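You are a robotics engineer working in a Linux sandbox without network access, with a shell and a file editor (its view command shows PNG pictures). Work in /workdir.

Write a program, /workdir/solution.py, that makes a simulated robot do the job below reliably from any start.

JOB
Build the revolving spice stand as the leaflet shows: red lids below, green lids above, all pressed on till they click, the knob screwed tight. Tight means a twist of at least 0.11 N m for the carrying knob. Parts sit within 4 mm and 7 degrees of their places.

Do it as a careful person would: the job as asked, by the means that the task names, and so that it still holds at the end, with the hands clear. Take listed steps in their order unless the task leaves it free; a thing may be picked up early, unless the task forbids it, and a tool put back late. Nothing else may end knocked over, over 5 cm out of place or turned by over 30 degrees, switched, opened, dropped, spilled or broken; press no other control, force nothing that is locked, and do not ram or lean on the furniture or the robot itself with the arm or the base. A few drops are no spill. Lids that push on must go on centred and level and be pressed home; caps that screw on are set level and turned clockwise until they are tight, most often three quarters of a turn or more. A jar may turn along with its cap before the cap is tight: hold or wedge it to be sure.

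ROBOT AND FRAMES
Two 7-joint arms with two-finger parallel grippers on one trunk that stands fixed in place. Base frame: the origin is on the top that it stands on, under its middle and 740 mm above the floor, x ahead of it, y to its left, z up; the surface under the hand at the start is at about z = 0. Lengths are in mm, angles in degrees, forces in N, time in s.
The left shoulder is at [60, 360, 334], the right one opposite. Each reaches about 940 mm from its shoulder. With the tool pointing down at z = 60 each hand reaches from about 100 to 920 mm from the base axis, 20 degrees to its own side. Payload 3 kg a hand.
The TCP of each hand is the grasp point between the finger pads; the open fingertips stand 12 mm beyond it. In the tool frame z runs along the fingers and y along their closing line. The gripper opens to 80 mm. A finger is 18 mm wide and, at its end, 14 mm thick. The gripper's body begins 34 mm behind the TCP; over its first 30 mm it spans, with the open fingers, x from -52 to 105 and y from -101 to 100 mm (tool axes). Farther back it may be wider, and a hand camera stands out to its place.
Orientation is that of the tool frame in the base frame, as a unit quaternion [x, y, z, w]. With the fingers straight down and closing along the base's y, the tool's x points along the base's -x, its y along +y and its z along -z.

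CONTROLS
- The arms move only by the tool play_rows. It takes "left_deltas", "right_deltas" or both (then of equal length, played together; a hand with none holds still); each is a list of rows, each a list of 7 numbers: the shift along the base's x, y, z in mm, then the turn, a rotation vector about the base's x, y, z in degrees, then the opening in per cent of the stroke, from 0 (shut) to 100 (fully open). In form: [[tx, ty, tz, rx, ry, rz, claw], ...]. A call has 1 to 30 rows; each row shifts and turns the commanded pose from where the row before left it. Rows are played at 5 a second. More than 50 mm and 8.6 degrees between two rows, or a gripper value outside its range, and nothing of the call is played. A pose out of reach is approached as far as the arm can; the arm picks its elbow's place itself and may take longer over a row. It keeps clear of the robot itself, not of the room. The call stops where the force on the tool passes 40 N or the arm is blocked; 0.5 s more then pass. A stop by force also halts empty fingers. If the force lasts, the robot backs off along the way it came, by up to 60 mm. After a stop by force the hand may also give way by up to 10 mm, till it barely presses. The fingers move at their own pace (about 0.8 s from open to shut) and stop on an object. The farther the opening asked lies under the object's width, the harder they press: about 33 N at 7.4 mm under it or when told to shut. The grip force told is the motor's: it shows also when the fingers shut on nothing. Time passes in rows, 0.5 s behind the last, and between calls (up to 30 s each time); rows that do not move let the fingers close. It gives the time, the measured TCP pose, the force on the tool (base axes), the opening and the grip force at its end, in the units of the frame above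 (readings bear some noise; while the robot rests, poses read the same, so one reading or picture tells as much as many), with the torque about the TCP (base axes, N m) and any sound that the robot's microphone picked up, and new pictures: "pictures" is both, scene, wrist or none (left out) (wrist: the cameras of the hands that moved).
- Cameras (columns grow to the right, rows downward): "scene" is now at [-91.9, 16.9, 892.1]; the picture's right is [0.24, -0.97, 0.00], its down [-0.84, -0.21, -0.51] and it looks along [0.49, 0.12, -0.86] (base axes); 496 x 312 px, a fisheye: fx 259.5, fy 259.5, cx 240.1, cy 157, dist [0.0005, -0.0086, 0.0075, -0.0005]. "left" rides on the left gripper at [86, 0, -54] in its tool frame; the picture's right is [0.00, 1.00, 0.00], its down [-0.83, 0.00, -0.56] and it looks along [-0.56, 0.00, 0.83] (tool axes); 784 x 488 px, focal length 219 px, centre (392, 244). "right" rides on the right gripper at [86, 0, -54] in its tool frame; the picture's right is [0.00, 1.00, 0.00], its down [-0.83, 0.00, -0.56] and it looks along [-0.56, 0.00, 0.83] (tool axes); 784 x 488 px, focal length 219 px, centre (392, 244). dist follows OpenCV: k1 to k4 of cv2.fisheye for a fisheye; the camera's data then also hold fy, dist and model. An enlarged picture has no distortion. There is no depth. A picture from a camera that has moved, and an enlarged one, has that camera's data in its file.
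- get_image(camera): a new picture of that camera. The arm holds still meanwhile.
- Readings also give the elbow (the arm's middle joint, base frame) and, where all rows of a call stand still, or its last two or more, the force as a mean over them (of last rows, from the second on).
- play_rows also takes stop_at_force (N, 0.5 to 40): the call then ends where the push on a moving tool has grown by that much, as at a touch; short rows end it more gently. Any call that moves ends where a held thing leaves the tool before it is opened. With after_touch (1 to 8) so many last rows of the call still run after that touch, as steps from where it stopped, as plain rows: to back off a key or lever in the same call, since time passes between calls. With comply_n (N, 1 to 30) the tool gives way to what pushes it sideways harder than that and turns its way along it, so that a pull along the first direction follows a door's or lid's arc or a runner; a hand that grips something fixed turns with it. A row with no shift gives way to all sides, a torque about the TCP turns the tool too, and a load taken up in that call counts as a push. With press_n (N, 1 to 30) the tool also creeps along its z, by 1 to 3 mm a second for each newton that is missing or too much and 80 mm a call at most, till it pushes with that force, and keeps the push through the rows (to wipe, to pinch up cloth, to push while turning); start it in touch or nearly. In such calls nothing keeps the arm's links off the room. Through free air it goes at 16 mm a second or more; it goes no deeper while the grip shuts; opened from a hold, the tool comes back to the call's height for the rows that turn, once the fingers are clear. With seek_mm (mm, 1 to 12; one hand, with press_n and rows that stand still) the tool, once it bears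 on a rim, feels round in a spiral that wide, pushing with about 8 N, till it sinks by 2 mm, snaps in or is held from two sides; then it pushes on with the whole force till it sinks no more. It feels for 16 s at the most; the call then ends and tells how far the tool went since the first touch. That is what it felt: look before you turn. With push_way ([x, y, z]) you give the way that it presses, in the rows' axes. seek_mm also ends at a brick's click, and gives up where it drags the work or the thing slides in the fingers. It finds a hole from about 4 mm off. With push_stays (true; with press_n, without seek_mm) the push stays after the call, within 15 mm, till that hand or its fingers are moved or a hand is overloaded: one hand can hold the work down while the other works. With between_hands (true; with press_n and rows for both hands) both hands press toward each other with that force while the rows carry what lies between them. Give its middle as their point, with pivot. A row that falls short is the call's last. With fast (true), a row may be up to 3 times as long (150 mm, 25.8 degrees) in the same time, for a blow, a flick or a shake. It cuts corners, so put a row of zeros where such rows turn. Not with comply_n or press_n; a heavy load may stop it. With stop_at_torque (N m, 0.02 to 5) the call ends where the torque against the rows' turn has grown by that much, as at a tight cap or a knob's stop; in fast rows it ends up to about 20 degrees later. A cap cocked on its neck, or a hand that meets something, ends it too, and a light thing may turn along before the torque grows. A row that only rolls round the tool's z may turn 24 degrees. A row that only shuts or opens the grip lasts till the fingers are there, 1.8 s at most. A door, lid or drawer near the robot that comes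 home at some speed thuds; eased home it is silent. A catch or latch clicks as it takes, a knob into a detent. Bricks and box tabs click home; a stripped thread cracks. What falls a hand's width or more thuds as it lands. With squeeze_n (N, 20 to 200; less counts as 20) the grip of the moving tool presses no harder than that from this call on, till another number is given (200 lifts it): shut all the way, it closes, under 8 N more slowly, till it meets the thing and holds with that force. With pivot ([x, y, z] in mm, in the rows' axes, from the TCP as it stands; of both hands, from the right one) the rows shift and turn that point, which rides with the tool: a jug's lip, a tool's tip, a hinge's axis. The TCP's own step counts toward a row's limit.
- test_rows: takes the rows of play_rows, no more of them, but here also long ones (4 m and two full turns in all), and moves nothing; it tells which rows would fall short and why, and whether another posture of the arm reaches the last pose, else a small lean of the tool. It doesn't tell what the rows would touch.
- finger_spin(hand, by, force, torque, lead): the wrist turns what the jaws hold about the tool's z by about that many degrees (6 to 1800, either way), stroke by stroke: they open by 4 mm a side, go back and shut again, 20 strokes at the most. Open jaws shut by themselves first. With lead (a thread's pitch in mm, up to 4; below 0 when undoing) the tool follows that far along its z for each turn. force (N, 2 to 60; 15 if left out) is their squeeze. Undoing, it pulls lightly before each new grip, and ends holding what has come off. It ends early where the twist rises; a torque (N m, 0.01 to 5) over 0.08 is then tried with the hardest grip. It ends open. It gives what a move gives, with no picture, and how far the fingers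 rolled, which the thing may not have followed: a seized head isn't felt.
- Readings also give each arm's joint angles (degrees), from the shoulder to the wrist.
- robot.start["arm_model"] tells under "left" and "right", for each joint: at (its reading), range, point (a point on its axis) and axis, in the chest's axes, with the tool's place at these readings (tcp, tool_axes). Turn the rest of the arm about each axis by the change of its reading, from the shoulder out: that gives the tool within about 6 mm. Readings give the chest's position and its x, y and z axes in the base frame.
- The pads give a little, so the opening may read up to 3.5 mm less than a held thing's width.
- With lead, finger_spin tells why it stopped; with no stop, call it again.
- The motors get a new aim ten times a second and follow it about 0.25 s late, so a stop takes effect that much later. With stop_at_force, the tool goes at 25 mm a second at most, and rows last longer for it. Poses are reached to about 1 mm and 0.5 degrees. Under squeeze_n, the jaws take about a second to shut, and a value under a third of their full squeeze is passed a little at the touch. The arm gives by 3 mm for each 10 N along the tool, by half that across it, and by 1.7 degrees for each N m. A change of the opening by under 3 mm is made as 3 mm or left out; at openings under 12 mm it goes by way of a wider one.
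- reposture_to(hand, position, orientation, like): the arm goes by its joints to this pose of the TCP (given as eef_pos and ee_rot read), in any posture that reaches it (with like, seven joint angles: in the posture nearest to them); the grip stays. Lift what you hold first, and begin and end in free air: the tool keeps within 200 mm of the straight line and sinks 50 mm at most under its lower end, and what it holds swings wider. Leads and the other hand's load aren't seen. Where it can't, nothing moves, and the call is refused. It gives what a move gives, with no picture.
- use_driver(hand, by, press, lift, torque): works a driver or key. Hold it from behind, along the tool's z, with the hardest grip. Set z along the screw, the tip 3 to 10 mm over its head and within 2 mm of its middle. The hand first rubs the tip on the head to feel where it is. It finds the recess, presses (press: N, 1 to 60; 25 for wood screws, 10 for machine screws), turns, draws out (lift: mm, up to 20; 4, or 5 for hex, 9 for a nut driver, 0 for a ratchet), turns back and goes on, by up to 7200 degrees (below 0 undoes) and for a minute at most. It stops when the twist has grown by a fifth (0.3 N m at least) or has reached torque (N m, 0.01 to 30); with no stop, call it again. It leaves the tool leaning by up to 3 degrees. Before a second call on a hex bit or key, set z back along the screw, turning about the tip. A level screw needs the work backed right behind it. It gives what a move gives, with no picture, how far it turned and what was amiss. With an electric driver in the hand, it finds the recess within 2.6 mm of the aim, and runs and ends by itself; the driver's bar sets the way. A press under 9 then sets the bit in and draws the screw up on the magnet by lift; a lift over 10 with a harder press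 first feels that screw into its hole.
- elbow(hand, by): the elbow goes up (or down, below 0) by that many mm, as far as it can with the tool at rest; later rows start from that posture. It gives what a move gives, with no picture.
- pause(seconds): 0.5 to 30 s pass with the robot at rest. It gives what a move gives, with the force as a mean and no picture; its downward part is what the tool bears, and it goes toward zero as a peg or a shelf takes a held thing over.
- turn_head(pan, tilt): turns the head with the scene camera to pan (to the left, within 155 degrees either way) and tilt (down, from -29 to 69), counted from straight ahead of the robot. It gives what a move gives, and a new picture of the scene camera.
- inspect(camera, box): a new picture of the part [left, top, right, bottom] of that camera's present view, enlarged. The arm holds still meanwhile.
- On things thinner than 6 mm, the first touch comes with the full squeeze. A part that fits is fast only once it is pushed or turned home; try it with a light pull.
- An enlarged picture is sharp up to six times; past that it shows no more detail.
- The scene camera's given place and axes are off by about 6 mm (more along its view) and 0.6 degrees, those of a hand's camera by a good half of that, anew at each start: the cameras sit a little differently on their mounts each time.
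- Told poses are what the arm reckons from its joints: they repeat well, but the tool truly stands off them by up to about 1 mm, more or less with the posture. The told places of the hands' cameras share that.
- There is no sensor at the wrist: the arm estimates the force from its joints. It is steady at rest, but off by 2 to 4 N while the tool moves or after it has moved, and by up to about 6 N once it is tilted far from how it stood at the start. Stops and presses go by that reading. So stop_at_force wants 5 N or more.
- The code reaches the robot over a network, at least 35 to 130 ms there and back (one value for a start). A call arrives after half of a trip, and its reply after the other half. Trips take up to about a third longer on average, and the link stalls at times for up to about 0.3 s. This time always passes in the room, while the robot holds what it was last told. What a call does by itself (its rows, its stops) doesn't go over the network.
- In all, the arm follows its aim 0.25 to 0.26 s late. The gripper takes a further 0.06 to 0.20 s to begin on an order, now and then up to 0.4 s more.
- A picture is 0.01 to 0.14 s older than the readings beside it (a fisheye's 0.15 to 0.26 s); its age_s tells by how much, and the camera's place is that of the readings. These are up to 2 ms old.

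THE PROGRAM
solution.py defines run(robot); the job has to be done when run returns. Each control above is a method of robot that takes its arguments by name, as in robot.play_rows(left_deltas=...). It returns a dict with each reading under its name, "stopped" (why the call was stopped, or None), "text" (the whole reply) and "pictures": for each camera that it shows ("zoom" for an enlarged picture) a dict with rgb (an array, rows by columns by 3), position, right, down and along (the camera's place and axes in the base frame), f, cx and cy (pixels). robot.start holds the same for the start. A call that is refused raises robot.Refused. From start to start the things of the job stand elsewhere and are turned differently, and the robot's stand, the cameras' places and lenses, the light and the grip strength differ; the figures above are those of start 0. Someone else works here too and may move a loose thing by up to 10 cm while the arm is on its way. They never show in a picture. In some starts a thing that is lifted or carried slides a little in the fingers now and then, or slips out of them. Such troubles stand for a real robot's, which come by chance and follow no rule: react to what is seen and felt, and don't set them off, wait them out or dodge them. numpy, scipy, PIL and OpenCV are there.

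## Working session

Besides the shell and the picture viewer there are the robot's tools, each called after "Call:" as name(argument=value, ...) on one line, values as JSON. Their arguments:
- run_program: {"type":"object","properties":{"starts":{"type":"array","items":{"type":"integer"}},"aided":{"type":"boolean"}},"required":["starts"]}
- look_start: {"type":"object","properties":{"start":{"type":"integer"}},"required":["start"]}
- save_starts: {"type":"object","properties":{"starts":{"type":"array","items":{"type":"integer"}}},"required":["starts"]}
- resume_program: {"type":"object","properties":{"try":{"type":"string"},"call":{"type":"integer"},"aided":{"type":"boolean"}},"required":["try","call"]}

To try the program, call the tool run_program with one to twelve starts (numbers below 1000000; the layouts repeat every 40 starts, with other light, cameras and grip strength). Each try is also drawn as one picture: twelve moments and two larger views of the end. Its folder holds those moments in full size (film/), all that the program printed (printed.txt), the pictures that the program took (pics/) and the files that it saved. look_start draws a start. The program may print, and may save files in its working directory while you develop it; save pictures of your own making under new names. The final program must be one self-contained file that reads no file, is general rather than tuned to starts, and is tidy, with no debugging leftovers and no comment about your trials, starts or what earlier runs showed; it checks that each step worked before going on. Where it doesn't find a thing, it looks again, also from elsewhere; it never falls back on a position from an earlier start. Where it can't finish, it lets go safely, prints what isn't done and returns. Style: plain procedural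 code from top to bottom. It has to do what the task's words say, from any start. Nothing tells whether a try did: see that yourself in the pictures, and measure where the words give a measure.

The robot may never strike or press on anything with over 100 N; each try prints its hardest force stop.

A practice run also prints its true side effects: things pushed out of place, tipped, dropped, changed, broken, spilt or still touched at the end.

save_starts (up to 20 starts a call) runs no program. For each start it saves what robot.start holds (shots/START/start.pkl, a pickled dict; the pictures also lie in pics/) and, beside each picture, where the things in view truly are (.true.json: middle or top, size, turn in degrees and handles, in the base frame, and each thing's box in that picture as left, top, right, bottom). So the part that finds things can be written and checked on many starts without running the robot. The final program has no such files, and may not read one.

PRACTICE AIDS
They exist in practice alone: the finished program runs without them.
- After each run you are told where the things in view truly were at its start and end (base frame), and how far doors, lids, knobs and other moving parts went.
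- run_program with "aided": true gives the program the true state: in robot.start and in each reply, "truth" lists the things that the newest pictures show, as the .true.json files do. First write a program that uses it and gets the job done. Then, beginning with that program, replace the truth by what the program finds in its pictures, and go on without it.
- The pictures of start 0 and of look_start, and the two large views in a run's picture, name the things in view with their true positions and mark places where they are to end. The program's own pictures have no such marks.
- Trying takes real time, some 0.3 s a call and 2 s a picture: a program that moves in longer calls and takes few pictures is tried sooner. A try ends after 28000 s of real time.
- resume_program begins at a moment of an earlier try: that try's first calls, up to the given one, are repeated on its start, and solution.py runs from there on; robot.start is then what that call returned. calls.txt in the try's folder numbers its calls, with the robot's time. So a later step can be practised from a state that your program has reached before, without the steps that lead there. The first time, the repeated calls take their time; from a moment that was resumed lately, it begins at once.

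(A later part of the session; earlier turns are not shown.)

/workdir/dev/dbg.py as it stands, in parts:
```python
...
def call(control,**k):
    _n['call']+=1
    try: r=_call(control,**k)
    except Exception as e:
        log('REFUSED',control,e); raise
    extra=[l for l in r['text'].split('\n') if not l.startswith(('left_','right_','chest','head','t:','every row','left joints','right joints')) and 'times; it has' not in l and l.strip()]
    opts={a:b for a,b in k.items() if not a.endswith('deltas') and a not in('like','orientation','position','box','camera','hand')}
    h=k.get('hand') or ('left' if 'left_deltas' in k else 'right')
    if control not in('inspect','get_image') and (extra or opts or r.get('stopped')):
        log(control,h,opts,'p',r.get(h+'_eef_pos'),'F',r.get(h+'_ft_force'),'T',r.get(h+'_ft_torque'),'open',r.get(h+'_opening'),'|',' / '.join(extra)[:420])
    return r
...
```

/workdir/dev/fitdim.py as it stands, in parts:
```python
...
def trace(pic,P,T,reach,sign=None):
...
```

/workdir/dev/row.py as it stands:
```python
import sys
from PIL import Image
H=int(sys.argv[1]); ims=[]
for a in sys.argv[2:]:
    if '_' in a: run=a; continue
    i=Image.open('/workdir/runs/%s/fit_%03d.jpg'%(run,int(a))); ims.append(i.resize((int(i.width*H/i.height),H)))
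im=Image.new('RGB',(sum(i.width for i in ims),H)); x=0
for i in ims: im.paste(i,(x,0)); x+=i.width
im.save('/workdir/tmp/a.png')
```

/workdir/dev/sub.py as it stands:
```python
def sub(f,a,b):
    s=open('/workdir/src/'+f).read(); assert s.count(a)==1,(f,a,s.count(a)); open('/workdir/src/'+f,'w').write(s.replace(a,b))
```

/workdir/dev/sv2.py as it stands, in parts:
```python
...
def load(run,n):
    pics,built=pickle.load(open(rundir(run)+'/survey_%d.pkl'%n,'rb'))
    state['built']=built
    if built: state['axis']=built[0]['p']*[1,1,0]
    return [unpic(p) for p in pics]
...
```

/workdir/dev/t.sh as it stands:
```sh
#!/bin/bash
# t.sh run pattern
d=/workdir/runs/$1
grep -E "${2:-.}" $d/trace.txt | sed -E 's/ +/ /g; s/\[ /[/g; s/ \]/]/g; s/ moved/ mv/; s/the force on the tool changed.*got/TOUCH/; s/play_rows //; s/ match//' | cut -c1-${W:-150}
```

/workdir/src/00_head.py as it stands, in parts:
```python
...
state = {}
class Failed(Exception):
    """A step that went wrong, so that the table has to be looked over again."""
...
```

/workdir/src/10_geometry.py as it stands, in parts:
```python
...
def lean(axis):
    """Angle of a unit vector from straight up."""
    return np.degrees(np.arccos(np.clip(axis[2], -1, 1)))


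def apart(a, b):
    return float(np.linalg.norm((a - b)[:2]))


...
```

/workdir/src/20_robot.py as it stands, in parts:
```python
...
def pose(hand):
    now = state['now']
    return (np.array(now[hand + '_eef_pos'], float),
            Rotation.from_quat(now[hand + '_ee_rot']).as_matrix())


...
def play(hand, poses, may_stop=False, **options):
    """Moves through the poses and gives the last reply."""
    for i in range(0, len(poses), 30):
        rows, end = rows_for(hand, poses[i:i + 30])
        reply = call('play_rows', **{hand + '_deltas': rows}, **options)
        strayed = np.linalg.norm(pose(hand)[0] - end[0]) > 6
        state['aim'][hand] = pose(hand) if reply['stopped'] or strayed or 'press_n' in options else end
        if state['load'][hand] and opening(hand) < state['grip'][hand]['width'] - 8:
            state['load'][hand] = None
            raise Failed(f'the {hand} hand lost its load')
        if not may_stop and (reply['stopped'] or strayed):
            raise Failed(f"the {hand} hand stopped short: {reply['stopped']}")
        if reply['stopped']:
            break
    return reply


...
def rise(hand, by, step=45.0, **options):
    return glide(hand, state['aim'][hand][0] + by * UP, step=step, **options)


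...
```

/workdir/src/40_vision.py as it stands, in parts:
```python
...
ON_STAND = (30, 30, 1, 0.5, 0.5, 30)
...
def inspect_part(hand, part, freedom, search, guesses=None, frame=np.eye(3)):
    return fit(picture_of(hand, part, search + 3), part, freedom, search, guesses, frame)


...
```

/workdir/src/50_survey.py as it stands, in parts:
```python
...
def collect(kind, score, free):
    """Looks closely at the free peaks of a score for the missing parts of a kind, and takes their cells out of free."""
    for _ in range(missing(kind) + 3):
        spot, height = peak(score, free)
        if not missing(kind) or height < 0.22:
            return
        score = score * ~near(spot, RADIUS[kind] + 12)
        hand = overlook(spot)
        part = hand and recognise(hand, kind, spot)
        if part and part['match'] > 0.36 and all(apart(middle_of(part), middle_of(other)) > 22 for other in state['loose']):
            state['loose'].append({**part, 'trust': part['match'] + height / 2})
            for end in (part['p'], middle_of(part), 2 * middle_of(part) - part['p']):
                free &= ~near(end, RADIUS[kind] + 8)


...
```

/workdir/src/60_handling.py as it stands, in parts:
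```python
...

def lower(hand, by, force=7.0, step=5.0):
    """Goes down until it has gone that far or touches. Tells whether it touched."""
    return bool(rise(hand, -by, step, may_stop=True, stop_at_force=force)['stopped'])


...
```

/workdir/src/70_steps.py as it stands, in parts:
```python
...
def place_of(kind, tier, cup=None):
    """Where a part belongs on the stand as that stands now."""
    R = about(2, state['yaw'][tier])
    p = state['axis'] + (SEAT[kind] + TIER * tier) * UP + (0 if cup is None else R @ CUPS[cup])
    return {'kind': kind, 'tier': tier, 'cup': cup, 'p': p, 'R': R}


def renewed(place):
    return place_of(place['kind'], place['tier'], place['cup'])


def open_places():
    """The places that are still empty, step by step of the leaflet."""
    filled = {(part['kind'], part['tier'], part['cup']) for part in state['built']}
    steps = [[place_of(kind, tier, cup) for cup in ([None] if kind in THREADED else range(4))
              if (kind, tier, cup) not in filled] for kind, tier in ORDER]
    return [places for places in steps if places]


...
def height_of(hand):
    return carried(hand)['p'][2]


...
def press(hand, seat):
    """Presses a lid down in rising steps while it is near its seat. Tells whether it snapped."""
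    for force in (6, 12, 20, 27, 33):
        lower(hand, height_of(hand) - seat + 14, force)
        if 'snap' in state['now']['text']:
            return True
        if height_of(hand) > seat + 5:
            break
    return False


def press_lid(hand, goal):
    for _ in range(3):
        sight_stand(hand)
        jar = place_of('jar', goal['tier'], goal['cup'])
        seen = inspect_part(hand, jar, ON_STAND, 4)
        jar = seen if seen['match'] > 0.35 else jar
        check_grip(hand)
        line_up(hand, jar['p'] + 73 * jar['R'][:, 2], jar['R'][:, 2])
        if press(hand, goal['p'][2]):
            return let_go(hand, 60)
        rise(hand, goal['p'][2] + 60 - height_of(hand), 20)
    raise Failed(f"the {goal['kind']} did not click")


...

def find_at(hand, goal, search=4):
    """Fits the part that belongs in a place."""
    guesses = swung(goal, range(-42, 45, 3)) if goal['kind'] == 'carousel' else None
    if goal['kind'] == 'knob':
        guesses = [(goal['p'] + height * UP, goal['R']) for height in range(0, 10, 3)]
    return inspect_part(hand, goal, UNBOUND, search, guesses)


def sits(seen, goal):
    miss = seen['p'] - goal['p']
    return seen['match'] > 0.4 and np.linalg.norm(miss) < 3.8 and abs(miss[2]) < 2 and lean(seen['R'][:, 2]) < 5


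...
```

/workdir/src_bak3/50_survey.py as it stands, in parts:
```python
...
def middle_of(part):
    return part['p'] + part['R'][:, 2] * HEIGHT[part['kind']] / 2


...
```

```bash
cd /workdir; W=250 dev/t.sh 038_start18 . | awk -F'[[ ]' '$2>=1133 && $2<=1335' | grep -v -E "SAVED" | grep -v -E "fit .* (red lid|carousel|jar|green lid) .*turn \[-?0\. -?0\. " | head -60
```

```text
[1185 t=1379] fit 339 knob 0.15 p [132.67 -181.28 -0.05] mv [15.67 4.72 -0.05] turn [0. 0. 0.1]
[1185 t=1379] fit 340 knob 0.45 p [75.03 -198.57 11.41] mv [-3.46 -12.57 -0.33] turn [-0. 0. 18.8]
[1185 t=1379] fit 341 knob 0.58 p [74.82 -198.49 11.09] mv [-0.22 0.09 -0.32] turn [-0. 0. -0.73]
[1185 t=1379] fit 342 knob 0.26 p [147.18 -173.87 11.39] mv [72.14 24.71 -0.02] turn [-0. -0. 179.26]
[1197 t=1387] survey 10 walls [822. -801. 610.] axis [376.57 -122.67] n 20 kno 74 -198L 0.58
[1204 t=1400] fit 359 carousel 0.82 p [374.13 -122.93 119.88] mv [-2.43 -0.26 -0.12] turn [0.01 -0.08 -0.64]
[1205 t=1400] TRUTH unmatched spice jar [419. -161. 155.] tilt 71 d 14 hands [333. -155. 256.] [473. -360. 784.]
[1205 t=1400] fit 360 green lid 0.99 p [331.1 -155.21 181.53] mv [0.48 -0.31 -0.47] turn [0.24 -0.16 -0.]
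[1207 t=1404] left {'stop_at_force': 9} p [330.8, -155.4, 195.5] F [1.0, 0.8, 4.2] T [-0.07, -0.09, 0.21] open 61.9 | 
[1209 t=1407] left {'stop_at_force': 6} p [331.6, -155.9, 194.0] F [0.1, 0.9, 5.0] T [-0.29, -0.17, 0.07] open 44.3 | stopped in row 3 (left hand): TOUCH
[1209 t=1407] LOWER green lid by 14 (6,) rel [-42.42 -32.91 180.03] True lag 0.0
[1210 t=1408] left {'stop_at_force': 12} p [330.6, -156.1, 193.4] F [-2.0, 1.1, 6.5] T [-0.47, -0.16, 0.01] open 44.3 | stopped in row 3 (left hand): TOUCH
[1210 t=1408] LOWER green lid by 12 (12,) rel [-43.43 -33.15 179.43] True lag 0.0
[1211 t=1409] left {'stop_at_force': 20} p [331.3, -156.8, 193.5] F [-2.3, 2.0, 7.7] T [-0.54, -0.17, 0.1] open 44.3 | stopped in row 3 (left hand): TOUCH
[1211 t=1409] LOWER green lid by 11 (20,) rel [-42.77 -33.84 179.53] True lag 0.0
[1212 t=1411] left {'stop_at_force': 27} p [330.9, -158.0, 192.5] F [-4.2, 2.1, 27.2] T [-0.33, -0.31, 0.22] open 44.3 | 
[1212 t=1411] LOWER green lid by 12 (27,) rel [-43.1 -35.09 178.53] False lag 0.0
[1213 t=1412] left {'stop_at_force': 33} p [331.9, -159.3, 191.9] F [-1.3, 2.9, 9.4] T [-0.45, -0.19, 0.2] open 44.5 | stops so far: 1, the hardest at 41 N / stopped in row 3 (left hand): the force on the tool passed its limit at 41 N (the readings a
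[1213 t=1412] LOWER green lid by 11 (33,) rel [-42.02 -36.41 177.93] True lag 0.0
[1214 t=1414] left {} p [331.9, -159.3, 191.7] F [-0.8, 2.3, 3.8] T [-0.4, -0.12, 0.13] open 61.4 | stops so far: 1, the hardest at 41 N
[1215 t=1415] left {} p [331.6, -159.0, 250.6] F [-1.0, 1.6, 3.9] T [-0.21, -0.41, -0.02] open 61.4 | stops so far: 1, the hardest at 41 N
[1216 t=1415] fit 361 green lid 0.97 p [333.28 -156.58 181.62] mv [2.66 -1.67 -0.38] turn [0.27 -0.2 -0.15]
[1216 t=1415] BUILT green lid 1 2
[1216 t=1415] PICK green lid left [140.7 9.29 -0.12] tilt 30 cpu 101
[1218 t=1420] left {} p [140.1, 9.0, 90.5] F [1.8, 1.8, 2.3] T [-0.45, -0.21, 0.16] open 61.4 | stops so far: 1, the hardest at 41 N
[1220 t=1421] left {} p [138.4, 8.7, 59.8] F [0.6, 0.3, 2.5] T [-0.29, -0.37, 0.18] open 61.4 | stops so far: 1, the hardest at 41 N
[1222 t=1424] left {'stop_at_force': 9} p [138.7, 8.7, 15.0] F [-1.3, -0.5, 5.1] T [-0.2, -0.51, 0.09] open 61.4 | stops so far: 1, the hardest at 41 N
[1224 t=1425] left {} p [138.7, 8.7, 15.1] F [-0.9, 0.1, 3.3] T [-0.26, -0.46, 0.12] open 44.3 | stops so far: 1, the hardest at 41 N
[1225 t=1426] left {} p [138.9, 9.0, 24.8] F [-0.5, -0.1, 3.8] T [-0.36, -0.33, -0.01] open 44.3 | stops so far: 1, the hardest at 41 N
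[1226 t=1427] left {} p [138.7, 9.2, 90.2] F [1.4, -0.1, 2.6] T [-0.22, -0.32, -0.13] open 44.3 | stops so far: 1, the hardest at 41 N
[1228 t=1432] left {} p [406.0, -166.7, 257.5] F [1.3, -0.2, 3.1] T [-0.09, -0.02, 0.02] open 44.3 | stops so far: 1, the hardest at 41 N
[1229 t=1432] fit 365 carousel 0.80 p [375.14 -122.66 119.69] mv [1. 0.27 -0.31] turn [-0.05 -0.08 2.79]
[1230 t=1432] fit 366 jar 0.12 p [406.45 -165.64 124.14] mv [-2.74 -1.07 -0.06] turn [0.02 0.03 0.15]
[1231 t=1432] fit 367 green lid 0.81 p [404.7 -167.13 240.73] mv [-1.96 -0.64 0.63] turn [-0.12 -0.78 -0.61]
[1231 t=1432] fit 368 green lid 0.85 p [404.75 -167.02 240.91] mv [-1.79 -0.7 0.53] turn [-0.04 -0.12 -0.19]
[1231 t=1432] fit 369 green lid 0.65 p [402.64 -168.27 238.75] mv [-4.98 -0.94 1.18] turn [0.26 15.4 1.04]
[1232 t=1434] left {} p [410.1, -164.6, 212.8] F [0.1, 0.7, 3.0] T [-0.18, -0.08, 0.0] open 44.3 | stops so far: 1, the hardest at 41 N
[1233 t=1436] left {'stop_at_force': 6} p [410.7, -164.7, 192.4] F [-0.4, -0.3, 3.6] T [-0.26, -0.11, -0.05] open 44.3 | stops so far: 1, the hardest at 41 N / stopped in row 6 (left hand): TOUCH
[1233 t=1436] TRUTH unmatched spice jar [423. -159. 154.] tilt 74 d 15 hands [411. -165. 192.] [472. -360. 784.]
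[1233 t=1436] LOWER green lid by 28 (6,) rel [34.36 -42.24 175.62] True lag 0.0
[1234 t=1437] left {'stop_at_force': 12} p [410.3, -165.4, 188.7] F [0.1, 0.7, 9.8] T [-0.27, -0.2, -0.09] open 44.3 | stops so far: 1, the hardest at 41 N
[1234 t=1437] LOWER green lid by 8 (12,) rel [34.07 -42.97 171.91] False lag 3.9
[1235 t=1438] left {'stop_at_force': 20} p [410.2, -165.7, 186.1] F [1.3, -0.5, 10.6] T [-0.16, -0.25, 0.11] open 44.5 | stops so far: 1, the hardest at 41 N
[1235 t=1438] LOWER green lid by 4 (20,) rel [34.02 -43.29 169.31] False lag 5.2
[1236 t=1439] left {'stop_at_force': 27} p [409.8, -166.2, 185.4] F [0.6, -0.9, 12.1] T [0.0, -0.24, 0.07] open 44.3 | stops so far: 1, the hardest at 41 N
[1236 t=1439] LOWER green lid by 1 (27,) rel [33.59 -43.84 168.61] False lag 0.0
[1237 t=1440] left {'stop_at_force': 33} p [410.0, -166.3, 185.2] F [-0.8, 0.0, 13.3] T [0.05, -0.17, 0.09] open 44.3 | stops so far: 1, the hardest at 41 N
[1237 t=1440] LOWER green lid by 1 (33,) rel [33.78 -43.91 168.41] False lag 0.4
[1238 t=1441] left {} p [410.3, -164.2, 253.4] F [2.6, 1.0, 2.8] T [-0.34, 0.05, -0.18] open 44.3 | stops so far: 1, the hardest at 41 N
[1239 t=1441] fit 370 carousel 0.75 p [374.28 -122.64 119.69] mv [-0.86 0.02 -0.31] turn [-0.05 -0.17 0.96]
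[1240 t=1441] fit 371 jar 0.17 p [408.38 -164.2 124.74] mv [-0.65 -0.24 0.54] turn [0.46 -0.21 -1.42]
[1241 t=1441] fit 372 green lid 0.97 p [411.58 -162.86 237.84] mv [3.11 0.24 0.44] turn [0.17 16.64 0.41]
[1241 t=1441] fit 373 green lid 0.97 p [411.63 -162.83 237.95] mv [3.22 0.25 0.37] turn [0.17 16.83 0.38]
[1241 t=1441] fit 374 green lid 0.97 p [411.73 -162.77 238.19] mv [3.44 0.26 0.22] turn [0.12 17.44 0.51]
[1241 t=1441] FAILED the green lid has slid in the fingers
[1242 t=1442] left {} p [409.9, -164.5, 253.0] F [2.4, 0.5, 2.3] T [-0.21, 0.04, -0.14] open 44.3 | stops so far: 1, the hardest at 41 N
[1244 t=1449] left {} p [390.0, 77.0, 86.3] F [-1.1, 2.7, 5.0] T [-0.33, -0.44, 0.28] open 44.3 | stops so far: 1, the hardest at 41 N
[1245 t=1450] reposture_to left {} p [389.4, 74.5, 91.7] F [-1.7, 3.2, 3.6] T [-0.58, -0.46, 0.15] open 44.3 | stops so far: 1, the hardest at 41 N
[1246 t=1450] fit 375 green lid 0.99 p [386.75 73.82 76.66] mv [1.31 0.23 0.11] turn [0.09 -0.24 0.2]
[1246 t=1450] fit 376 green lid 0.99 p [386.75 73.81 76.66] mv [1.31 0.22 0.11] turn [0.09 -0.25 0.2]
```

```bash
cd /workdir; W=200 dev/t.sh 038_start18 . | awk -F'[[ ]' '$2>=1020 && $2<=1133' | grep -E " fit |PICK|BUILT" | grep -v -E "fit .* (red lid|carousel|jar|green lid|knob) .*turn \[-?0\. -?0\. " | tail -22
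```

```text
[1023 t=1212] fit 297 carousel 0.92 p [376.04 -122.42 119.78] mv [-0.85 0.28 -0.22] turn [-0.04 -0.05 -1.03]
[1024 t=1212] fit 298 jar 0.80 p [345.21 -77.75 124.] mv [0.1 0.41 -0.2] turn [-0.14 -0.07 -0.15]
[1025 t=1212] fit 299 green lid 0.93 p [345.54 -77.47 241.71] mv [-1.64 -0.98 0.13] turn [0.09 0.15 -0.]
[1025 t=1212] fit 300 green lid 0.93 p [345.55 -77.48 241.72] mv [-1.63 -0.97 0.12] turn [0.12 0.16 -0.]
[1025 t=1212] fit 301 green lid 0.93 p [345.55 -77.48 241.72] mv [-1.63 -0.97 0.12] turn [0.12 0.17 -0.]
[1031 t=1219] fit 302 green lid 0.97 p [346.12 -79.3 181.31] mv [1.02 -1.14 -0.69] turn [-0.01 -0.14 0.11]
[1031 t=1219] BUILT green lid 1 1
[1031 t=1219] PICK green lid left [278.67 -429.51 -0.25] tilt -15 cpu 80
[1049 t=1244] fit 306 carousel 0.85 p [374.92 -123.46 119.94] mv [-1.11 -1.04 -0.06] turn [0.04 -0. -0.17]
[1050 t=1244] fit 307 jar 0.82 p [330.91 -153.81 124.13] mv [0.34 0.45 -0.07] turn [0.05 -0.04 0.11]
[1051 t=1244] fit 308 green lid 0.95 p [330.92 -153.31 241.73] mv [0.29 -0.14 0.45] turn [0.01 0.16 -0.02]
[1051 t=1244] fit 309 green lid 0.97 p [330.91 -153.27 241.75] mv [0.32 -0.15 0.42] turn [0.01 0.18 -0.03]
[1051 t=1244] fit 310 green lid 0.95 p [330.92 -153.31 241.73] mv [0.28 -0.14 0.45] turn [0.01 0.15 -0.03]
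[1121 t=1314] fit 332 carousel 0.75 p [376.57 -122.67 119.82] mv [1.64 0.8 -0.18] turn [-0.04 0.03 2.18]
[1122 t=1314] fit 333 green lid 0.98 p [333.84 -153.65 181.43] mv [0.43 1.49 -0.57] turn [0.2 0. 0.75]
```

```bash
cd /workdir; python3 dev/row.py 400 038_start18 306 332 359 365
```

```text
(no output)
```

View /workdir/tmp/a.png

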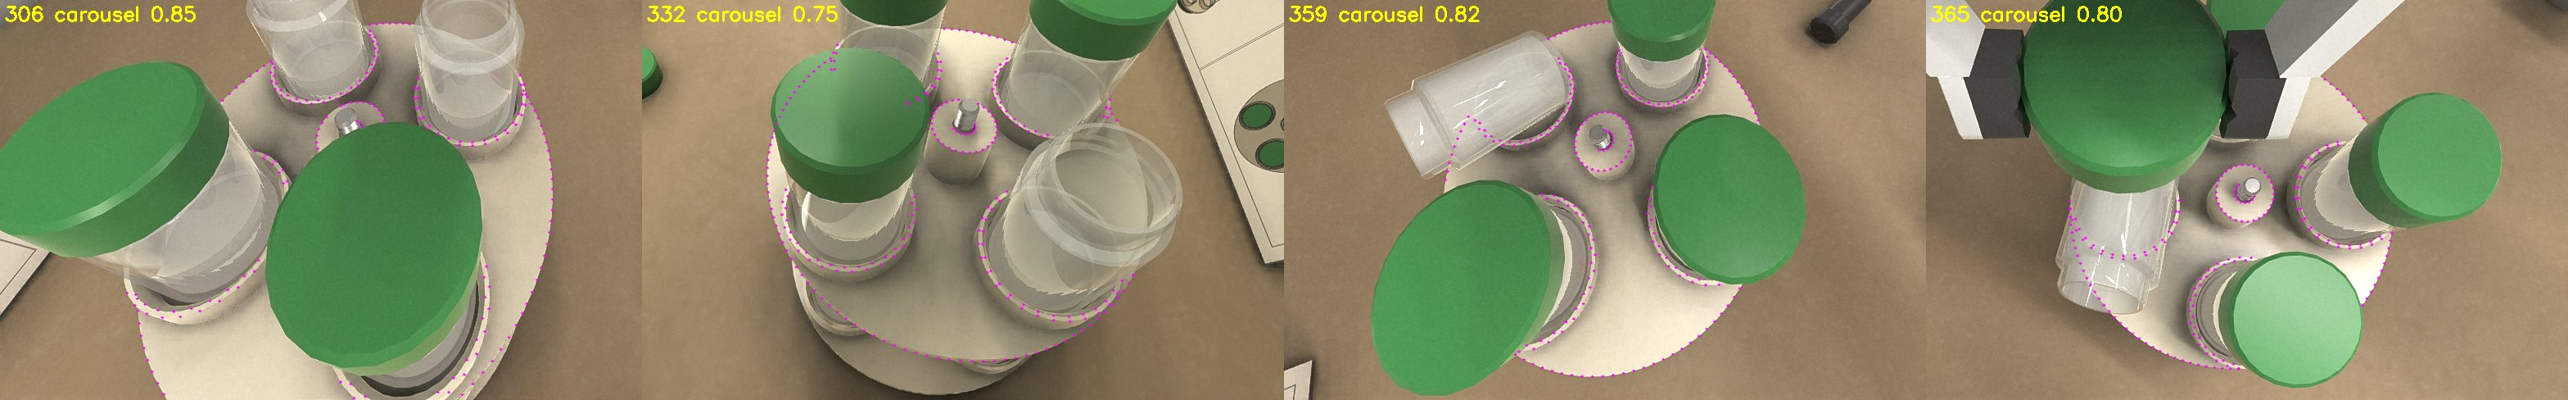

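```bash
cd /workdir; cat runs/0*/trace.txt | grep -E "commanded|reach|short" | grep -v FAILED | sed -E 's/.*\| //; s/[-0-9.]+/N/g; s/(left|right)/H/g; s/stops so far[^/]*\/ //' | sort | uniq -c | sort -rn | head -20 | cut -c1-330
```

```text
    834 H hand would fall short: row N (row N: the arm would meet the robot's body; short by N mm and N degrees; no clear posture reaches the last pose from here; it does with the tool turned by [N, N, N] degrees about the base axes)
    589 stopped in row N (H hand): the force on the tool changed by as much as was asked; the commanded pose now lies on the row's line, as far along as the tool got
    300 heard: snap / stopped in row N (H hand): the force on the tool changed by as much as was asked; the commanded pose now lies on the row's line, as far along as the tool got
    138 H hand would fall short: row N (row N: the arm would meet the robot's body; short by N mm and N degrees; no clear posture reaches the last pose from here)
     84 H hand would fall short: row N, N (row N: the arm would meet the robot's body; short by N mm and N degrees; no clear posture reaches the last pose from here; it does with the tool turned by [N, N, N] degrees about the base axes)
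     32 H hand would fall short: row N (row N: the arm would meet the other arm; short by N mm and N degrees; no clear posture reaches the last pose from here; it does with the tool turned by [N, N, N] degrees about the base axes)
     30 H hand would fall short: row N, N (row N: the arm would meet the robot's body; short by N mm and N degrees; no clear posture reaches the last pose from here)
     20 stopped in row N (H hand): the held thing H the tool; the commanded pose is now the measured one
     15 H hand would fall short: row N (row N: the arm would meet the other arm; short by N mm and N degrees; another posture of the arm reaches the last pose)
     10 heard: thud / stopped in row N (H hand): the held thing H the tool; the commanded pose is now the measured one
      6 hardest press of base, trunk or arm so far: N N / stopped in row N (H hand): the force on the tool changed by as much as was asked; the commanded pose now lies on the row's line, as far along as the tool got
      5 H hand would fall short: row N, N, N (row N: the arm would meet the other arm; short by N mm and N degrees; no clear posture reaches the last pose from here)
      5 H hand would fall short: row N, N (row N: the arm would meet the other arm; short by N mm and N degrees; no clear posture reaches the last pose from here)
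      4 the H wrist leant on something, up to N N / hardest press of base, trunk or arm so far: N N / stopped in row N (H hand): the arm was blocked (hand on something outside); the commanded pose is now the measured one
      4 the H forearm leant on something, up to N N / hardest press of base, trunk or arm so far: N N / stopped in row N (H hand): the arm was blocked (forearm on something outside); the commanded pose is now the measured one
      4 heard: snap / hardest press of base, trunk or arm so far: N N / stopped in row N (H hand): the force on the tool changed by as much as was asked; the commanded pose now lies on the row's line, as far along as the tool got
      3 H hand would fall short: row N, N (row N: the arm would meet the other arm; short by N mm and N degrees; no clear posture reaches the last pose from here; it does with the tool turned by [N, N, N] degrees about the base axes)
      2 the H wrist leant on something, up to N N / hardest press of base, trunk or arm so far: N N / stopped in row N (H hand): the force on the tool passed its limit at N N (the readings are from after the stop); the commanded pose is now the measured one
      2 the H forearm leant on something, up to N N / hardest press of base, trunk or arm so far: N N / stopped in row N (H hand): the arm was blocked; the commanded pose is now the measured one
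      2 stopped in row N (H hand): the force on the tool passed its limit at N N (the readings are from after the stop); the commanded pose is now the measured one
```

```bash
cd /workdir; python3 - <<'P'
import re,glob,collections
c=collections.Counter(); 
for f in glob.glob('runs/03[78]_*/trace.txt'):
    for l in open(f):
        m=re.search(r"stop_at_force': (\d+)\}.* F \[([^\]]*)\].*heard: snap",l)
        if m: c[(int(m[1]),'stopped' in l)]+=1
print(sorted(c.items()))
P
cat runs/03[78]_*/trace.txt | grep -o -E "heard: [a-z ,]*" | sort | uniq -c
```

```text
[((6, True), 21), ((12, True), 121), ((20, False), 2), ((20, True), 15)]
      2 heard: snap
    157 heard: snap 
      7 heard: thud 
```

```bash
cd /workdir; python3 - <<'P'
import pickle,glob,re,numpy as np
for d in sorted(glob.glob('runs/03[0-8]_*')):
    try: L=open(d+'/trace.txt').read().split('\n')
    except: continue
    last=None
    for l in L:
        if 'PICK' in l: last=l
        m=re.match(r'\[(\d+) t=(\d+)\] FAILED the (\w+) hand lost its load$',l)
        if m:
            k,_=pickle.load(open(d+'/failed_%s.pkl'%m[1],'rb'))
            p=np.array(k['_now'][m[3]+'_eef_pos'])
            print(d[5:],re.search(r'PICK (\D+?) (left|right)',last)[1] if last else '', 'hand z %d, from stand axis %d'%(p[2],np.linalg.norm((p-k['axis'])[:2])))
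P
```

```text
030_start0 red lid hand z 156, from stand axis 126
030_start0 red lid hand z 207, from stand axis 342
030_start1 jar hand z 121, from stand axis 427
030_start3 jar hand z 209, from stand axis 442
030_start3 red lid hand z 114, from stand axis 305
030_start3 spacer hand z 139, from stand axis 175
033_start4 carousel hand z 92, from stand axis 226
033_start4 jar hand z 121, from stand axis 451
035_start8 jar hand z 71, from stand axis 324
036_start0 red lid hand z 27, from stand axis 191
036_start0 jar hand z 270, from stand axis 186
036_start11 jar hand z 118, from stand axis 166
036_start3 jar hand z 155, from stand axis 53
036_start3 jar hand z 114, from stand axis 353
036_start8 jar hand z 121, from stand axis 600
036_start8 jar hand z 121, from stand axis 543
036_start8 jar hand z 121, from stand axis 542
037_start11 jar hand z 216, from stand axis 108
037_start11 jar hand z 101, from stand axis 257
037_start3 green lid hand z 208, from stand axis 103
037_start3 green lid hand z 87, from stand axis 149
037_start8 carousel hand z 92, from stand axis 165
037_start8 jar hand z 185, from stand axis 323
038_start16 jar hand z 122, from stand axis 436
038_start18 jar hand z 122, from stand axis 464
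038_start18 jar hand z 217, from stand axis 130
038_start18 green lid hand z 162, from stand axis 224
038_start19 jar hand z 179, from stand axis 273
038_start19 green lid hand z 225, from stand axis 235
038_start4 jar hand z 115, from stand axis 465
```

```bash
cd /workdir; W=200 dev/t.sh 038_start14 . | awk -F'[[ ]' '$2>=612 && $2<=700' | grep -v SAVED | grep -v -E "fit .* (red lid|carousel|jar|green lid|knob) .*turn \[-?0\. -?0\. " | head -30
```

```text
[613 t=720] left {} p [243.3, -279.1, 45.7] F [0.6, -1.6, 0.9] T [0.14, 0.07, -0.08] open 43.8 | stops so far: 1, the hardest at 51 N
[614 t=721] left {} p [243.6, -279.1, 56.0] F [0.2, -0.6, -0.4] T [0.11, 0.02, -0.23] open 43.8 | stops so far: 1, the hardest at 51 N
[615 t=722] left {} p [243.1, -279.0, 120.8] F [0.8, -0.9, -1.3] T [0.05, 0.11, -0.16] open 43.8 | stops so far: 1, the hardest at 51 N
[617 t=729] left {} p [476.5, 137.3, 255.0] F [-0.1, -1.5, -0.7] T [0.13, -0.08, -0.14] open 43.8 | stops so far: 1, the hardest at 51 N
[618 t=729] fit 213 carousel 0.82 p [468.64 84.32 119.87] mv [-0.24 0.65 -0.13] turn [-0.09 0.09 -0.56]
[619 t=729] fit 214 jar 0.73 p [476.14 137.45 208.81] mv [0.59 -0.19 0.61] turn [-0.04 -0.06 -0.]
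[619 t=729] fit 215 jar 0.73 p [476.13 137.47 208.82] mv [0.62 -0.19 0.6] turn [-0.04 -0.04 -0.]
[619 t=729] fit 216 jar 0.73 p [476.13 137.47 208.82] mv [0.62 -0.19 0.6] turn [-0.04 -0.04 -0.]
[620 t=731] left {} p [477.2, 138.1, 254.2] F [0.2, -1.6, -0.8] T [0.23, 0.01, -0.08] open 43.8 | stops so far: 1, the hardest at 51 N
[621 t=735] left {'stop_at_force': 6} p [477.6, 137.5, 169.0] F [0.2, -0.7, 1.4] T [0.07, 0.05, -0.09] open 43.8 | stops so far: 1, the hardest at 51 N
[621 t=735] LOWER jar by 86 (6,) rel [8.55 53.25 122.81] False lag 0.6
[622 t=736] left {} p [477.2, 137.6, 167.9] F [0.0, -0.8, -0.4] T [0.08, -0.02, -0.07] open 60.0 | stops so far: 1, the hardest at 51 N
[623 t=737] left {} p [476.4, 138.0, 254.0] F [0.1, -0.6, -0.7] T [0.08, -0.02, -0.15] open 60.0 | stops so far: 1, the hardest at 51 N
[624 t=737] fit 217 jar 0.48 p [479.61 141.58 123.08] mv [2.82 3.87 -1.12] turn [1.16 -0.52 -0.24]
[625 t=737] fit 218 carousel 0.78 p [468.61 83.74 120.41] mv [-0.03 -0.58 0.41] turn [-1.69 1.36 -0.7]
[626 t=737] fit 219 jar 0.47 p [479.55 141.49 123.21] mv [2.12 4.47 -0.99] turn [1.12 -0.5 -0.66]
[626 t=737] FAILED the jar is not seen in its place
[627 t=739] left {} p [476.5, 137.9, 253.7] F [0.1, -0.7, -0.8] T [0.1, -0.03, -0.16] open 60.0 | stops so far: 1, the hardest at 51 N
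[628 t=740] left {} p [477.4, 137.3, 328.6] F [-1.0, -1.6, 0.0] T [0.17, -0.06, -0.07] open 60.0 | stops so far: 1, the hardest at 51 N
[630 t=744] left {} p [317.1, 418.2, 370.0] F [0.9, -1.4, -1.0] T [0.08, 0.26, -0.22] open 80.0 | stops so far: 1, the hardest at 51 N
[631 t=745] reposture_to left {} p [317.2, 418.3, 369.9] F [1.2, -0.5, -0.6] T [0.01, 0.23, -0.13] open 80.0 | stops so far: 1, the hardest at 51 N
[634 t=747] left {} p [578.0, 418.6, 369.3] F [-0.6, -2.0, -0.9] T [0.19, -0.02, -0.19] open 80.0 | stops so far: 1, the hardest at 51 N
[637 t=748] left {} p [587.6, 237.5, 370.1] F [0.4, 0.0, -0.1] T [0.03, 0.08, -0.15] open 80.0 | stops so far: 1, the hardest at 51 N
[638 t=750] reposture_to left {} p [587.3, 237.9, 370.1] F [0.2, 0.2, 0.1] T [0.02, 0.05, -0.13] open 80.0 | stops so far: 1, the hardest at 51 N
[641 t=751] left {} p [587.1, 47.7, 369.8] F [1.3, -0.3, 0.3] T [0.09, 0.21, -0.14] open 80.0 | stops so far: 1, the hardest at 51 N
[642 t=752] reposture_to left {} p [587.1, 48.1, 369.9] F [0.3, -2.1, 0.0] T [0.15, 0.07, -0.16] open 80.0 | stops so far: 1, the hardest at 51 N
[645 t=755] left {} p [297.7, 68.3, 369.9] F [0.4, -1.2, -1.8] T [0.04, 0.15, -0.11] open 80.0 | stops so far: 1, the hardest at 51 N
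[648 t=758] left {} p [471.9, 360.4, 783.4] F [1.0, -0.7, -0.4] T [0.14, 0.0, -0.13] open 80.0 | stops so far: 1, the hardest at 51 N
[649 t=760] reposture_to left {} p [472.1, 359.9, 783.7] F [-0.9, 0.1, -0.1] T [0.08, -0.16, -0.12] open 80.0 | stops so far: 1, the hardest at 51 N
[651 t=763] right {} p [317.4, -462.3, 370.2] F [-0.7, 2.7, -0.4] T [-0.18, -0.01, 0.23] open 80.0 | stops so far: 1, the hardest at 51 N
```

```bash
cd /workdir; sed -i "s/if not l.startswith(('left_',/if not l.startswith(('stops so far','hardest press','left_',/" dev/dbg.py; python3 dev/row.py 500 038_start14 217 218 219
```

```text
(no output)
```

View /workdir/tmp/a.png

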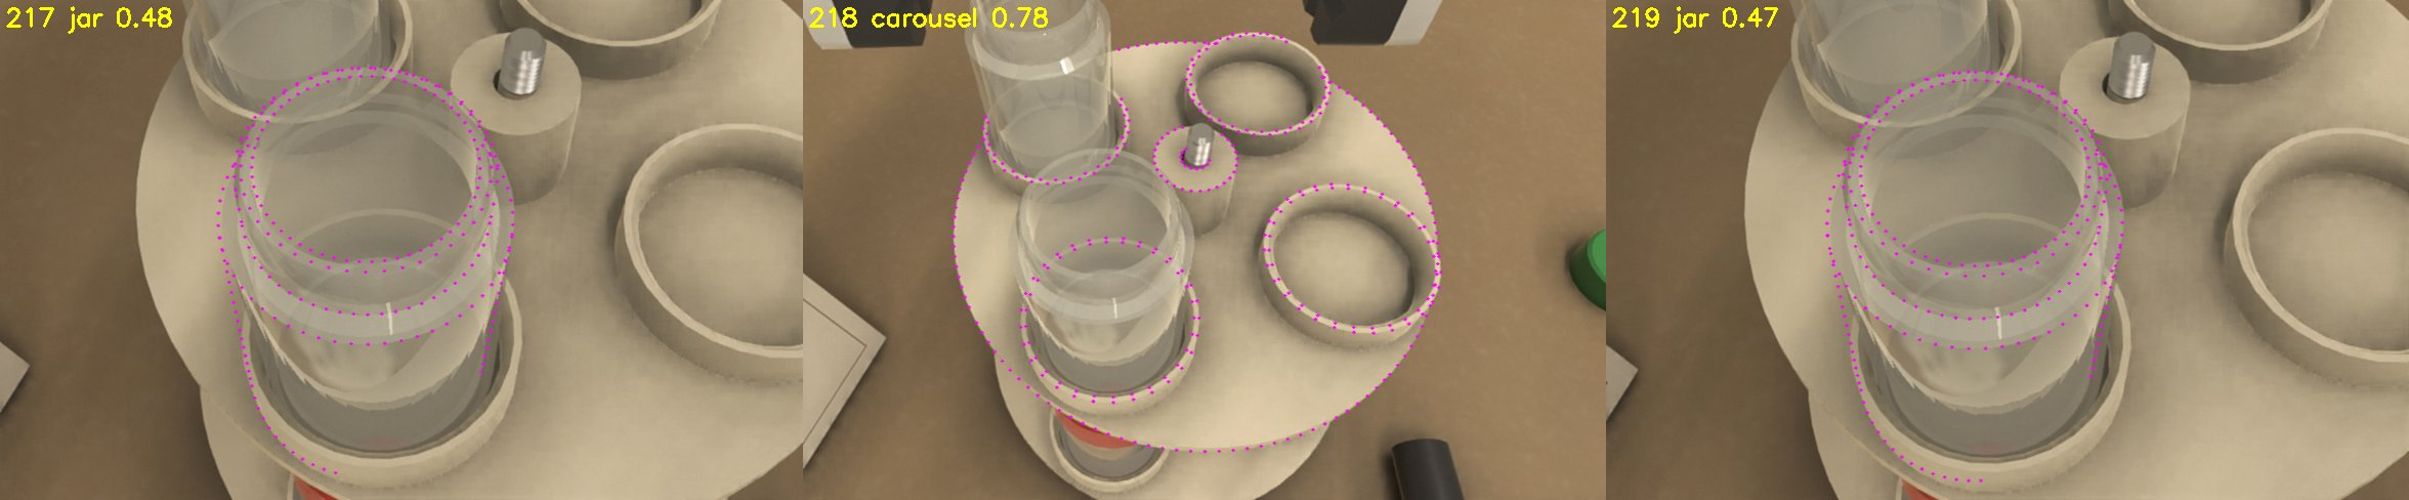

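```bash
cd /workdir; python3 - <<'P'
import re,glob,numpy as np
pre=[];post=[];lid=[]
for f in glob.glob('runs/03[78]_*/trace.txt'):
    L=[l for l in open(f) if ' fit ' in l or 'BUILT' in l or 'FAILED' in l]
    for i,l in enumerate(L):
        m=re.search(r'fit (\d+) jar match ([\d.]+) p \[([^\]]*)\] moved \[([^\]]*)\] turn \[([^\]]*)',l)
        if m and ' carousel ' in L[i-1] and i+1<len(L) and ' lid ' in L[i+1] and 'fit' in L[i+1] and float(m[3].split()[2])>15: pre.append((float(m[2]),f[5:16],m[1]))
        if m and 'BUILT jar' in L[i+1]: post.append([float(m[2]),*map(float,m[4].split()),*map(float,m[5].split())])
        m=re.search(r'fit (\d+) \w+ lid match ([\d.]+) p \[([^\]]*)\] moved \[([^\]]*)\] turn \[([^\]]*)',l)
        if m and 'BUILT' in L[i+1]: lid.append([float(m[2]),*map(float,m[4].split()),*map(float,m[5].split())])
print(len(pre),sorted(pre)[:14])
for a in (post,lid):
    a=np.array(a); print(len(a),'match',np.percentile(a[:,0],[0,2,10,50]).round(2),'xy',np.percentile(np.hypot(a[:,1],a[:,2]),[50,90,98,100]).round(1),'z',np.percentile(a[:,3],[0,2,50,98,100]).round(1),'tilt',np.percentile(np.hypot(a[:,4],a[:,5]),[50,98,100]).round(1))
P
```

```text
Traceback (most recent call last):
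  File "<stdin>", line 10, in <module>
IndexError: list index out of range
```

```bash
cd /workdir; cat > dev/q1.py <<'P'
import re,glob,sys,numpy as np
pre=[];post=[];lid=[]
for f in glob.glob('runs/%s/trace.txt'%sys.argv[1]):
    L=[l for l in open(f) if ' fit ' in l or 'BUILT' in l or 'FAILED' in l]+['']
    for i,l in enumerate(L):
        m=re.search(r'fit (\d+) jar match ([\d.]+) p \[([^\]]*)\] moved \[([^\]]*)\] turn \[([^\]]*)',l)
        if m and ' carousel ' in L[i-1] and ' lid ' in L[i+1] and 'fit' in L[i+1] and float(m[3].split()[2])>15: pre.append((float(m[2]),f[5:16],m[1]))
        if m and 'BUILT jar' in L[i+1]: post.append([float(m[2]),*map(float,m[4].split()),*map(float,m[5].split())])
        m=re.search(r'fit (\d+) \w+ lid match ([\d.]+) p \[([^\]]*)\] moved \[([^\]]*)\] turn \[([^\]]*)',l)
        if m and 'BUILT' in L[i+1]: lid.append([float(m[2]),*map(float,m[4].split()),*map(float,m[5].split())])
print(len(pre),sorted(pre)[:14])
for a in (post,lid):
    a=np.array(a); print(len(a),'match',np.percentile(a[:,0],[0,2,10,50]).round(2),'xy',np.percentile(np.hypot(a[:,1],a[:,2]),[50,90,98,100]).round(1),'z',np.percentile(a[:,3],[0,2,50,98,100]).round(1),'tilt',np.percentile(np.hypot(a[:,4],a[:,5]),[50,98,100]).round(1))
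P
python3 dev/q1.py '03[78]_*'
```

```text
168 [(0.04, '038_start18', '497'), (0.06, '038_start18', '443'), (0.06, '038_start18', '461'), (0.07, '038_start18', '425'), (0.08, '038_start18', '389'), (0.08, '038_start18', '407'), (0.09, '038_start18', '479'), (0.12, '038_start18', '366'), (0.17, '038_start18', '371'), (0.6, '038_start14', '149'), (0.61, '037_start3/', '209'), (0.63, '038_start2/', '219'), (0.64, '037_start9/', '241'), (0.65, '037_start8/', '253')]
160 match [0.53 0.59 0.66 0.78] xy [0.6 1.1 1.5 2. ] z [-1.7 -1.4 -0.1  0.5  0.8] tilt [0.2 2.2 2.4]
159 match [0.84 0.92 0.95 0.98] xy [1.2 1.9 2.2 3.1] z [-1.  -0.7 -0.2  0.3  0.5] tilt [0.3 1.  1.1]
```

```bash
cd /workdir/dev; python3 - <<'P'
from sub import sub
sub('20_robot.py',"""        strayed = np.linalg.norm(pose(hand)[0] - end[0]) > 6
        state['aim'][hand] = pose(hand) if reply['stopped'] or strayed or 'press_n' in options else end
""","""        strayed = np.linalg.norm(pose(hand)[0] - end[0]) > 6 and 'stop_at_force' not in options
        state['aim'][hand] = pose(hand) if reply['stopped'] or strayed else end
""")
sub('60_handling.py','''def lower(hand, by, force=7.0, step=5.0):
    """Goes down until it has gone that far or touches. Tells whether it touched."""
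    return bool(rise(hand, -by, step, may_stop=True, stop_at_force=force)['stopped'])
''','''def lower(hand, by, force):
    """Goes down that far or until it touches, then eases off. Gives what the robot told of the push."""
    told = rise(hand, -by, 5, may_stop=True, stop_at_force=force)['text']
    pressing = pose(hand)[0][2] - state['aim'][hand][0][2]
    if pressing > 2.5:
        rise(hand, pressing, may_stop=True)
    return told
''')
sub('70_steps.py','''        lower(hand, height_of(hand) - seat + 14, force)
        if 'snap' in state['now']['text']:
            return True
        if height_of(hand) > seat + 5:
''','''        if 'snap' in lower(hand, height_of(hand) - seat + 14, force):
            return True
        if abs(height_of(hand) - seat) > 5:
''')
sub('70_steps.py','''        jar = place_of('jar', goal['tier'], goal['cup'])
        seen = inspect_part(hand, jar, ON_STAND, 4)
        jar = seen if seen['match'] > 0.35 else jar
''','''        jar = inspect_part(hand, place_of('jar', goal['tier'], goal['cup']), ON_STAND, 5)
        if jar['match'] < 0.35:
            state['built'] = [part for part in state['built'] if name_of(part) != name_of(jar)]
            state['pending'] = jar
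            raise Failed('a jar is not in its cup')
''')
sub('70_steps.py','''def renewed(place):
    return place_of(place['kind'], place['tier'], place['cup'])
''','''def name_of(place):
    return place['kind'], place['tier'], place['cup']


def renewed(place):
    return place_of(*name_of(place))
''')
sub('70_steps.py','''{(part['kind'], part['tier'], part['cup']) for part in state['built']}''','''{name_of(part) for part in state['built']}''')
sub('70_steps.py','''def find_at(hand, goal, search=4):''','''def find_at(hand, goal, search=7):''')
sub('70_steps.py','''    miss = seen['p'] - goal['p']
    return seen['match'] > 0.4 and np.linalg.norm(miss) < 3.8 and abs(miss[2]) < 2 and lean(seen['R'][:, 2]) < 5
''','''    """Whether a part is seen in its place. A jar has play in its cup, and its carousel rocks while half full."""
    miss, play = seen['p'] - goal['p'], 1.5 * (goal['kind'] == 'jar')
    near_enough = np.linalg.norm(miss) < 3.8 + play and abs(miss[2]) < 2 + play
    return seen['match'] > 0.4 and near_enough and lean(seen['R'][:, 2]) < 5
''')
sub('50_survey.py','''        if part and part['match'] > 0.36 and all(apart(middle_of(part), middle_of(other)) > 22 for other in state['loose']):
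''','''        if not part or part['match'] < 0.36 or apart(middle_of(part), state['axis']) < 76:
            continue
        if all(apart(middle_of(part), middle_of(other)) > 22 for other in state['loose']):
''')
P
cd ..; grep -n "press_n" src/*; python3 - <<'P'
import json,glob
f=sorted(glob.glob('/workdir/shots/1/pics/*.true.json'))[0]
for t in json.load(open(f)):
    if 'knob' in t['name'] or 'spacer' in t['name']: print(t)
P
python3 - <<'P'
import re,glob,numpy as np
z=[]
for f in glob.glob('/workdir/runs/03[78]_*/trace.txt'):
    for l in open(f):
        m=re.search(r'LOWER (\w+) lid by \d+ \((\d+),\) rel \[([^\]]*)',l)
        if m and 'start18' not in f: z.append((int(m[2]),(float(m[3].split()[2])%100)-82))
z=np.array(z)
for F in (6,12,20,27,33):
    a=z[z[:,0]==F,1]
    if len(a): print(F,len(a),np.percentile(a,[0,5,50,95,100]).round(1))
P
```

```text
6 165 [-78.4  -1.    0.1  16.2  17.5]
12 135 [-3.  -2.2 -1.2 -0.1  1.1]
20 17 [-3.5 -3.3 -2.1 -1.1 -0.6]
27 1 [-2.5 -2.5 -2.5 -2.5 -2.5]
33 1 [-3.8 -3.8 -3.8 -3.8 -3.8]Traceback (most recent call last):
  File "<stdin>", line 4, in <module>
TypeError: string indices must be integers, not 'str'
```

```bash
cd /workdir; python3 - <<'P'
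import re,glob,numpy as np,json
for f in sorted(glob.glob('/workdir/runs/03[78]_*/trace.txt')):
    out=[]; L=open(f).readlines()
    for i,l in enumerate(L):
        m=re.search(r'LOWER ([a-z ]+) by (\d+) \((\d+),\) rel \[([^\]]*)\] (True|False)',l)
        if not m or m[5]=='False': continue
        k,by,F,z=m[1],int(m[2]),int(m[3]),float(m[4].split()[2])
        bad=(('lid' in k and F==6 and by>20 and not(z%100>75 and z%100<87)) or (k=='jar' and by==86 and z%100>29 or k=='jar' and by==86 and z%100<15) or (by in(12,14) and F==6 and 4<z<20) or (by==13 and F==8 and z>160))
        if bad: out.append('%s %s z%.0f row%s'%(l.split()[0][1:],k[:3],z,re.search(r'row (\d+)',L[i-1] if 'row' in L[i-1] else L[i-2])[1]))
    if out: print(f[14:25],out)
d=json.load(open(sorted(glob.glob('/workdir/shots/1/pics/*.true.json'))[0])); print(str(d)[:600])
P
```

```text
037_start3/ ['809 kno z11 row3']
037_start8/ ['870 kno z11 row3']
038_start16 ['443 car z160 row3']
038_start2/ ['669 kno z11 row3']
038_start4/ ['177 car z164 row3', '188 car z165 row3']
{'time_s': 0.0, 'things': [{'name': 'spice stand foot', 'centre': [383.0, -38.0, 81.0], 'size': [136.0, 136.0, 163.0], 'yaw': -88.0, 'tilt': 0, 'foot_top_z': [0.0, 163.0], 'box': [311, 0, 421, 49]}, {'name': 'jar carousel', 'centre': [466.0, 173.0, 15.0], 'size': [164.0, 164.0, 30.0], 'yaw': -163.0, 'tilt': 0, 'foot_top_z': [0.0, 30.0], 'box': [468, 0, 606, 135]}, {'name': 'spice jar', 'centre': [455.0, 478.0, 34.0], 'size': [44.0, 44.0, 68.0], 'yaw': -141.0, 'tilt': 0, 'foot_top_z': [0.0, 68.0], 'box': [753, 31, 784, 74]}, {'name': 'spice jar', 'centre': [487.0, 375.0, 34.0], 'size': [44.0, 4
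```

```bash
cd /workdir; W=170 dev/t.sh 038_start4 . | awk -F'[[ ]' '$2>=168 && $2<=203' | grep -E "rod|LOWER|carousel" | cut -c1-140; ls runs/038_start2/s*.pkl | sed 's/.*\///' | tr '\n' ' '
```

```text
[172 t=201] fit 42 rod 0.83 p [378.94 85.72 0.06] mv [0.29 -0.24 0.06] turn [-0. 0. 0.]
[175 t=203] fit 43 carousel 0.10 p [378.02 88.87 192.31] mv [-0.81 -0.08 0.89] turn [0.12 0.03 0.33]
[175 t=203] fit 44 carousel 0.17 p [377.37 93.17 188.7] mv [-5.15 0.21 4.5] turn [0.18 0.6 -0.17]
[175 t=203] fit 45 carousel 0.13 p [377.66 93.38 189.01] mv [-5.33 -0.1 4.19] turn [0.28 0.08 0.07]
[177 t=207] LOWER carousel by 13 (8,) rel [1.15 -0.4 163.91] True lag 0.0
[178 t=207] fit 46 carousel 0.10 p [379.97 85.96 163.33] mv [-0.38 -0.2 0.58] turn [0.21 -0.45 0.47]
[178 t=207] fit 47 carousel 0.27 p [378.55 87.5 160.65] mv [-2.05 1.09 3.24] turn [0.76 2.87 -1.82]
[178 t=207] fit 48 carousel 0.29 p [378.58 87.62 160.65] mv [-2.17 1.06 3.24] turn [0.92 2.75 -1.59]
[183 t=210] fit 50 rod 0.79 p [379. 85.67 0.04] mv [0.39 -0.3 0.04] turn [-0. 0. -0.]
[186 t=212] fit 51 carousel 0.09 p [378.36 85.17 201.78] mv [0. -0.06 0.54] turn [0.06 0.44 0.41]
[186 t=212] fit 52 carousel 0.17 p [378.12 91.07 197.91] mv [-5.94 -0.37 4.36] turn [0.11 -0.09 -0.38]
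[186 t=212] fit 53 carousel 0.17 p [378.09 90.95 197.92] mv [-5.82 -0.33 4.35] turn [0.03 -0.06 -0.38]
[188 t=214] LOWER carousel by 13 (8,) rel [-1.16 -0.2 164.68] True lag 0.0
[189 t=214] fit 54 carousel 0.09 p [377.38 85.7 164.1] mv [0.05 0.08 0.59] turn [0.12 -0.01 -0.07]
[189 t=214] fit 55 carousel 0.13 p [377.12 89.79 167.65] mv [-4.02 0.01 -3.] turn [0.21 -2.37 0.21]
[189 t=214] fit 56 carousel 0.17 p [376.85 90.49 168.07] mv [-4.73 0.23 -3.43] turn [0.13 -7.65 -0.97]
[194 t=217] fit 58 rod 0.83 p [378.96 85.82 0.06] mv [0.36 -0.09 0.06] turn [-0. 0. 0.]
[197 t=219] fit 59 carousel 0.07 p [377.44 85. 203.87] mv [-0.16 0. 0.04] turn [0.05 0.03 0.2]
[197 t=219] fit 60 carousel 0.10 p [377.29 86.51 206.05] mv [-1.63 0.06 -2.17] turn [0.34 1.63 0.27]
[197 t=219] fit 61 carousel 0.09 p [378.11 80.31 213.78] mv [4.75 -0.07 -9.78] turn [-0.15 -12.06 -0.1]
[199 t=222] LOWER carousel by 13 (8,) rel [0.73 -1.08 158.3] True lag 0.0
[200 t=222] fit 62 carousel 0.10 p [379.01 84.62 158.3] mv [0.18 0.35 0.] turn [-0.02 -0.03 -0.44]
[200 t=222] fit 63 carousel 0.16 p [379.37 89.83 160.11] mv [-4.96 -0.45 -1.87] turn [0.55 -2.62 0.32]
[200 t=222] fit 64 carousel 0.19 p [378.63 89.67 161.77] mv [-4.84 0.3 -3.52] turn [0.25 -7.72 -1.35]
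[201 t=224] LOWER carousel by 139 (9,) rel [2.12 -1.85 156.64] True lag 0.0
s184.pkl s205.pkl s224.pkl s248.pkl s269.pkl s295.pkl s321.pkl s343.pkl s369.pkl s399.pkl s429.pkl s449.pkl s470.pkl s494.pkl s537.pkl s562.pkl s587.pkl s608.pkl s654.pkl s721.pkl survey_1.pkl 
```

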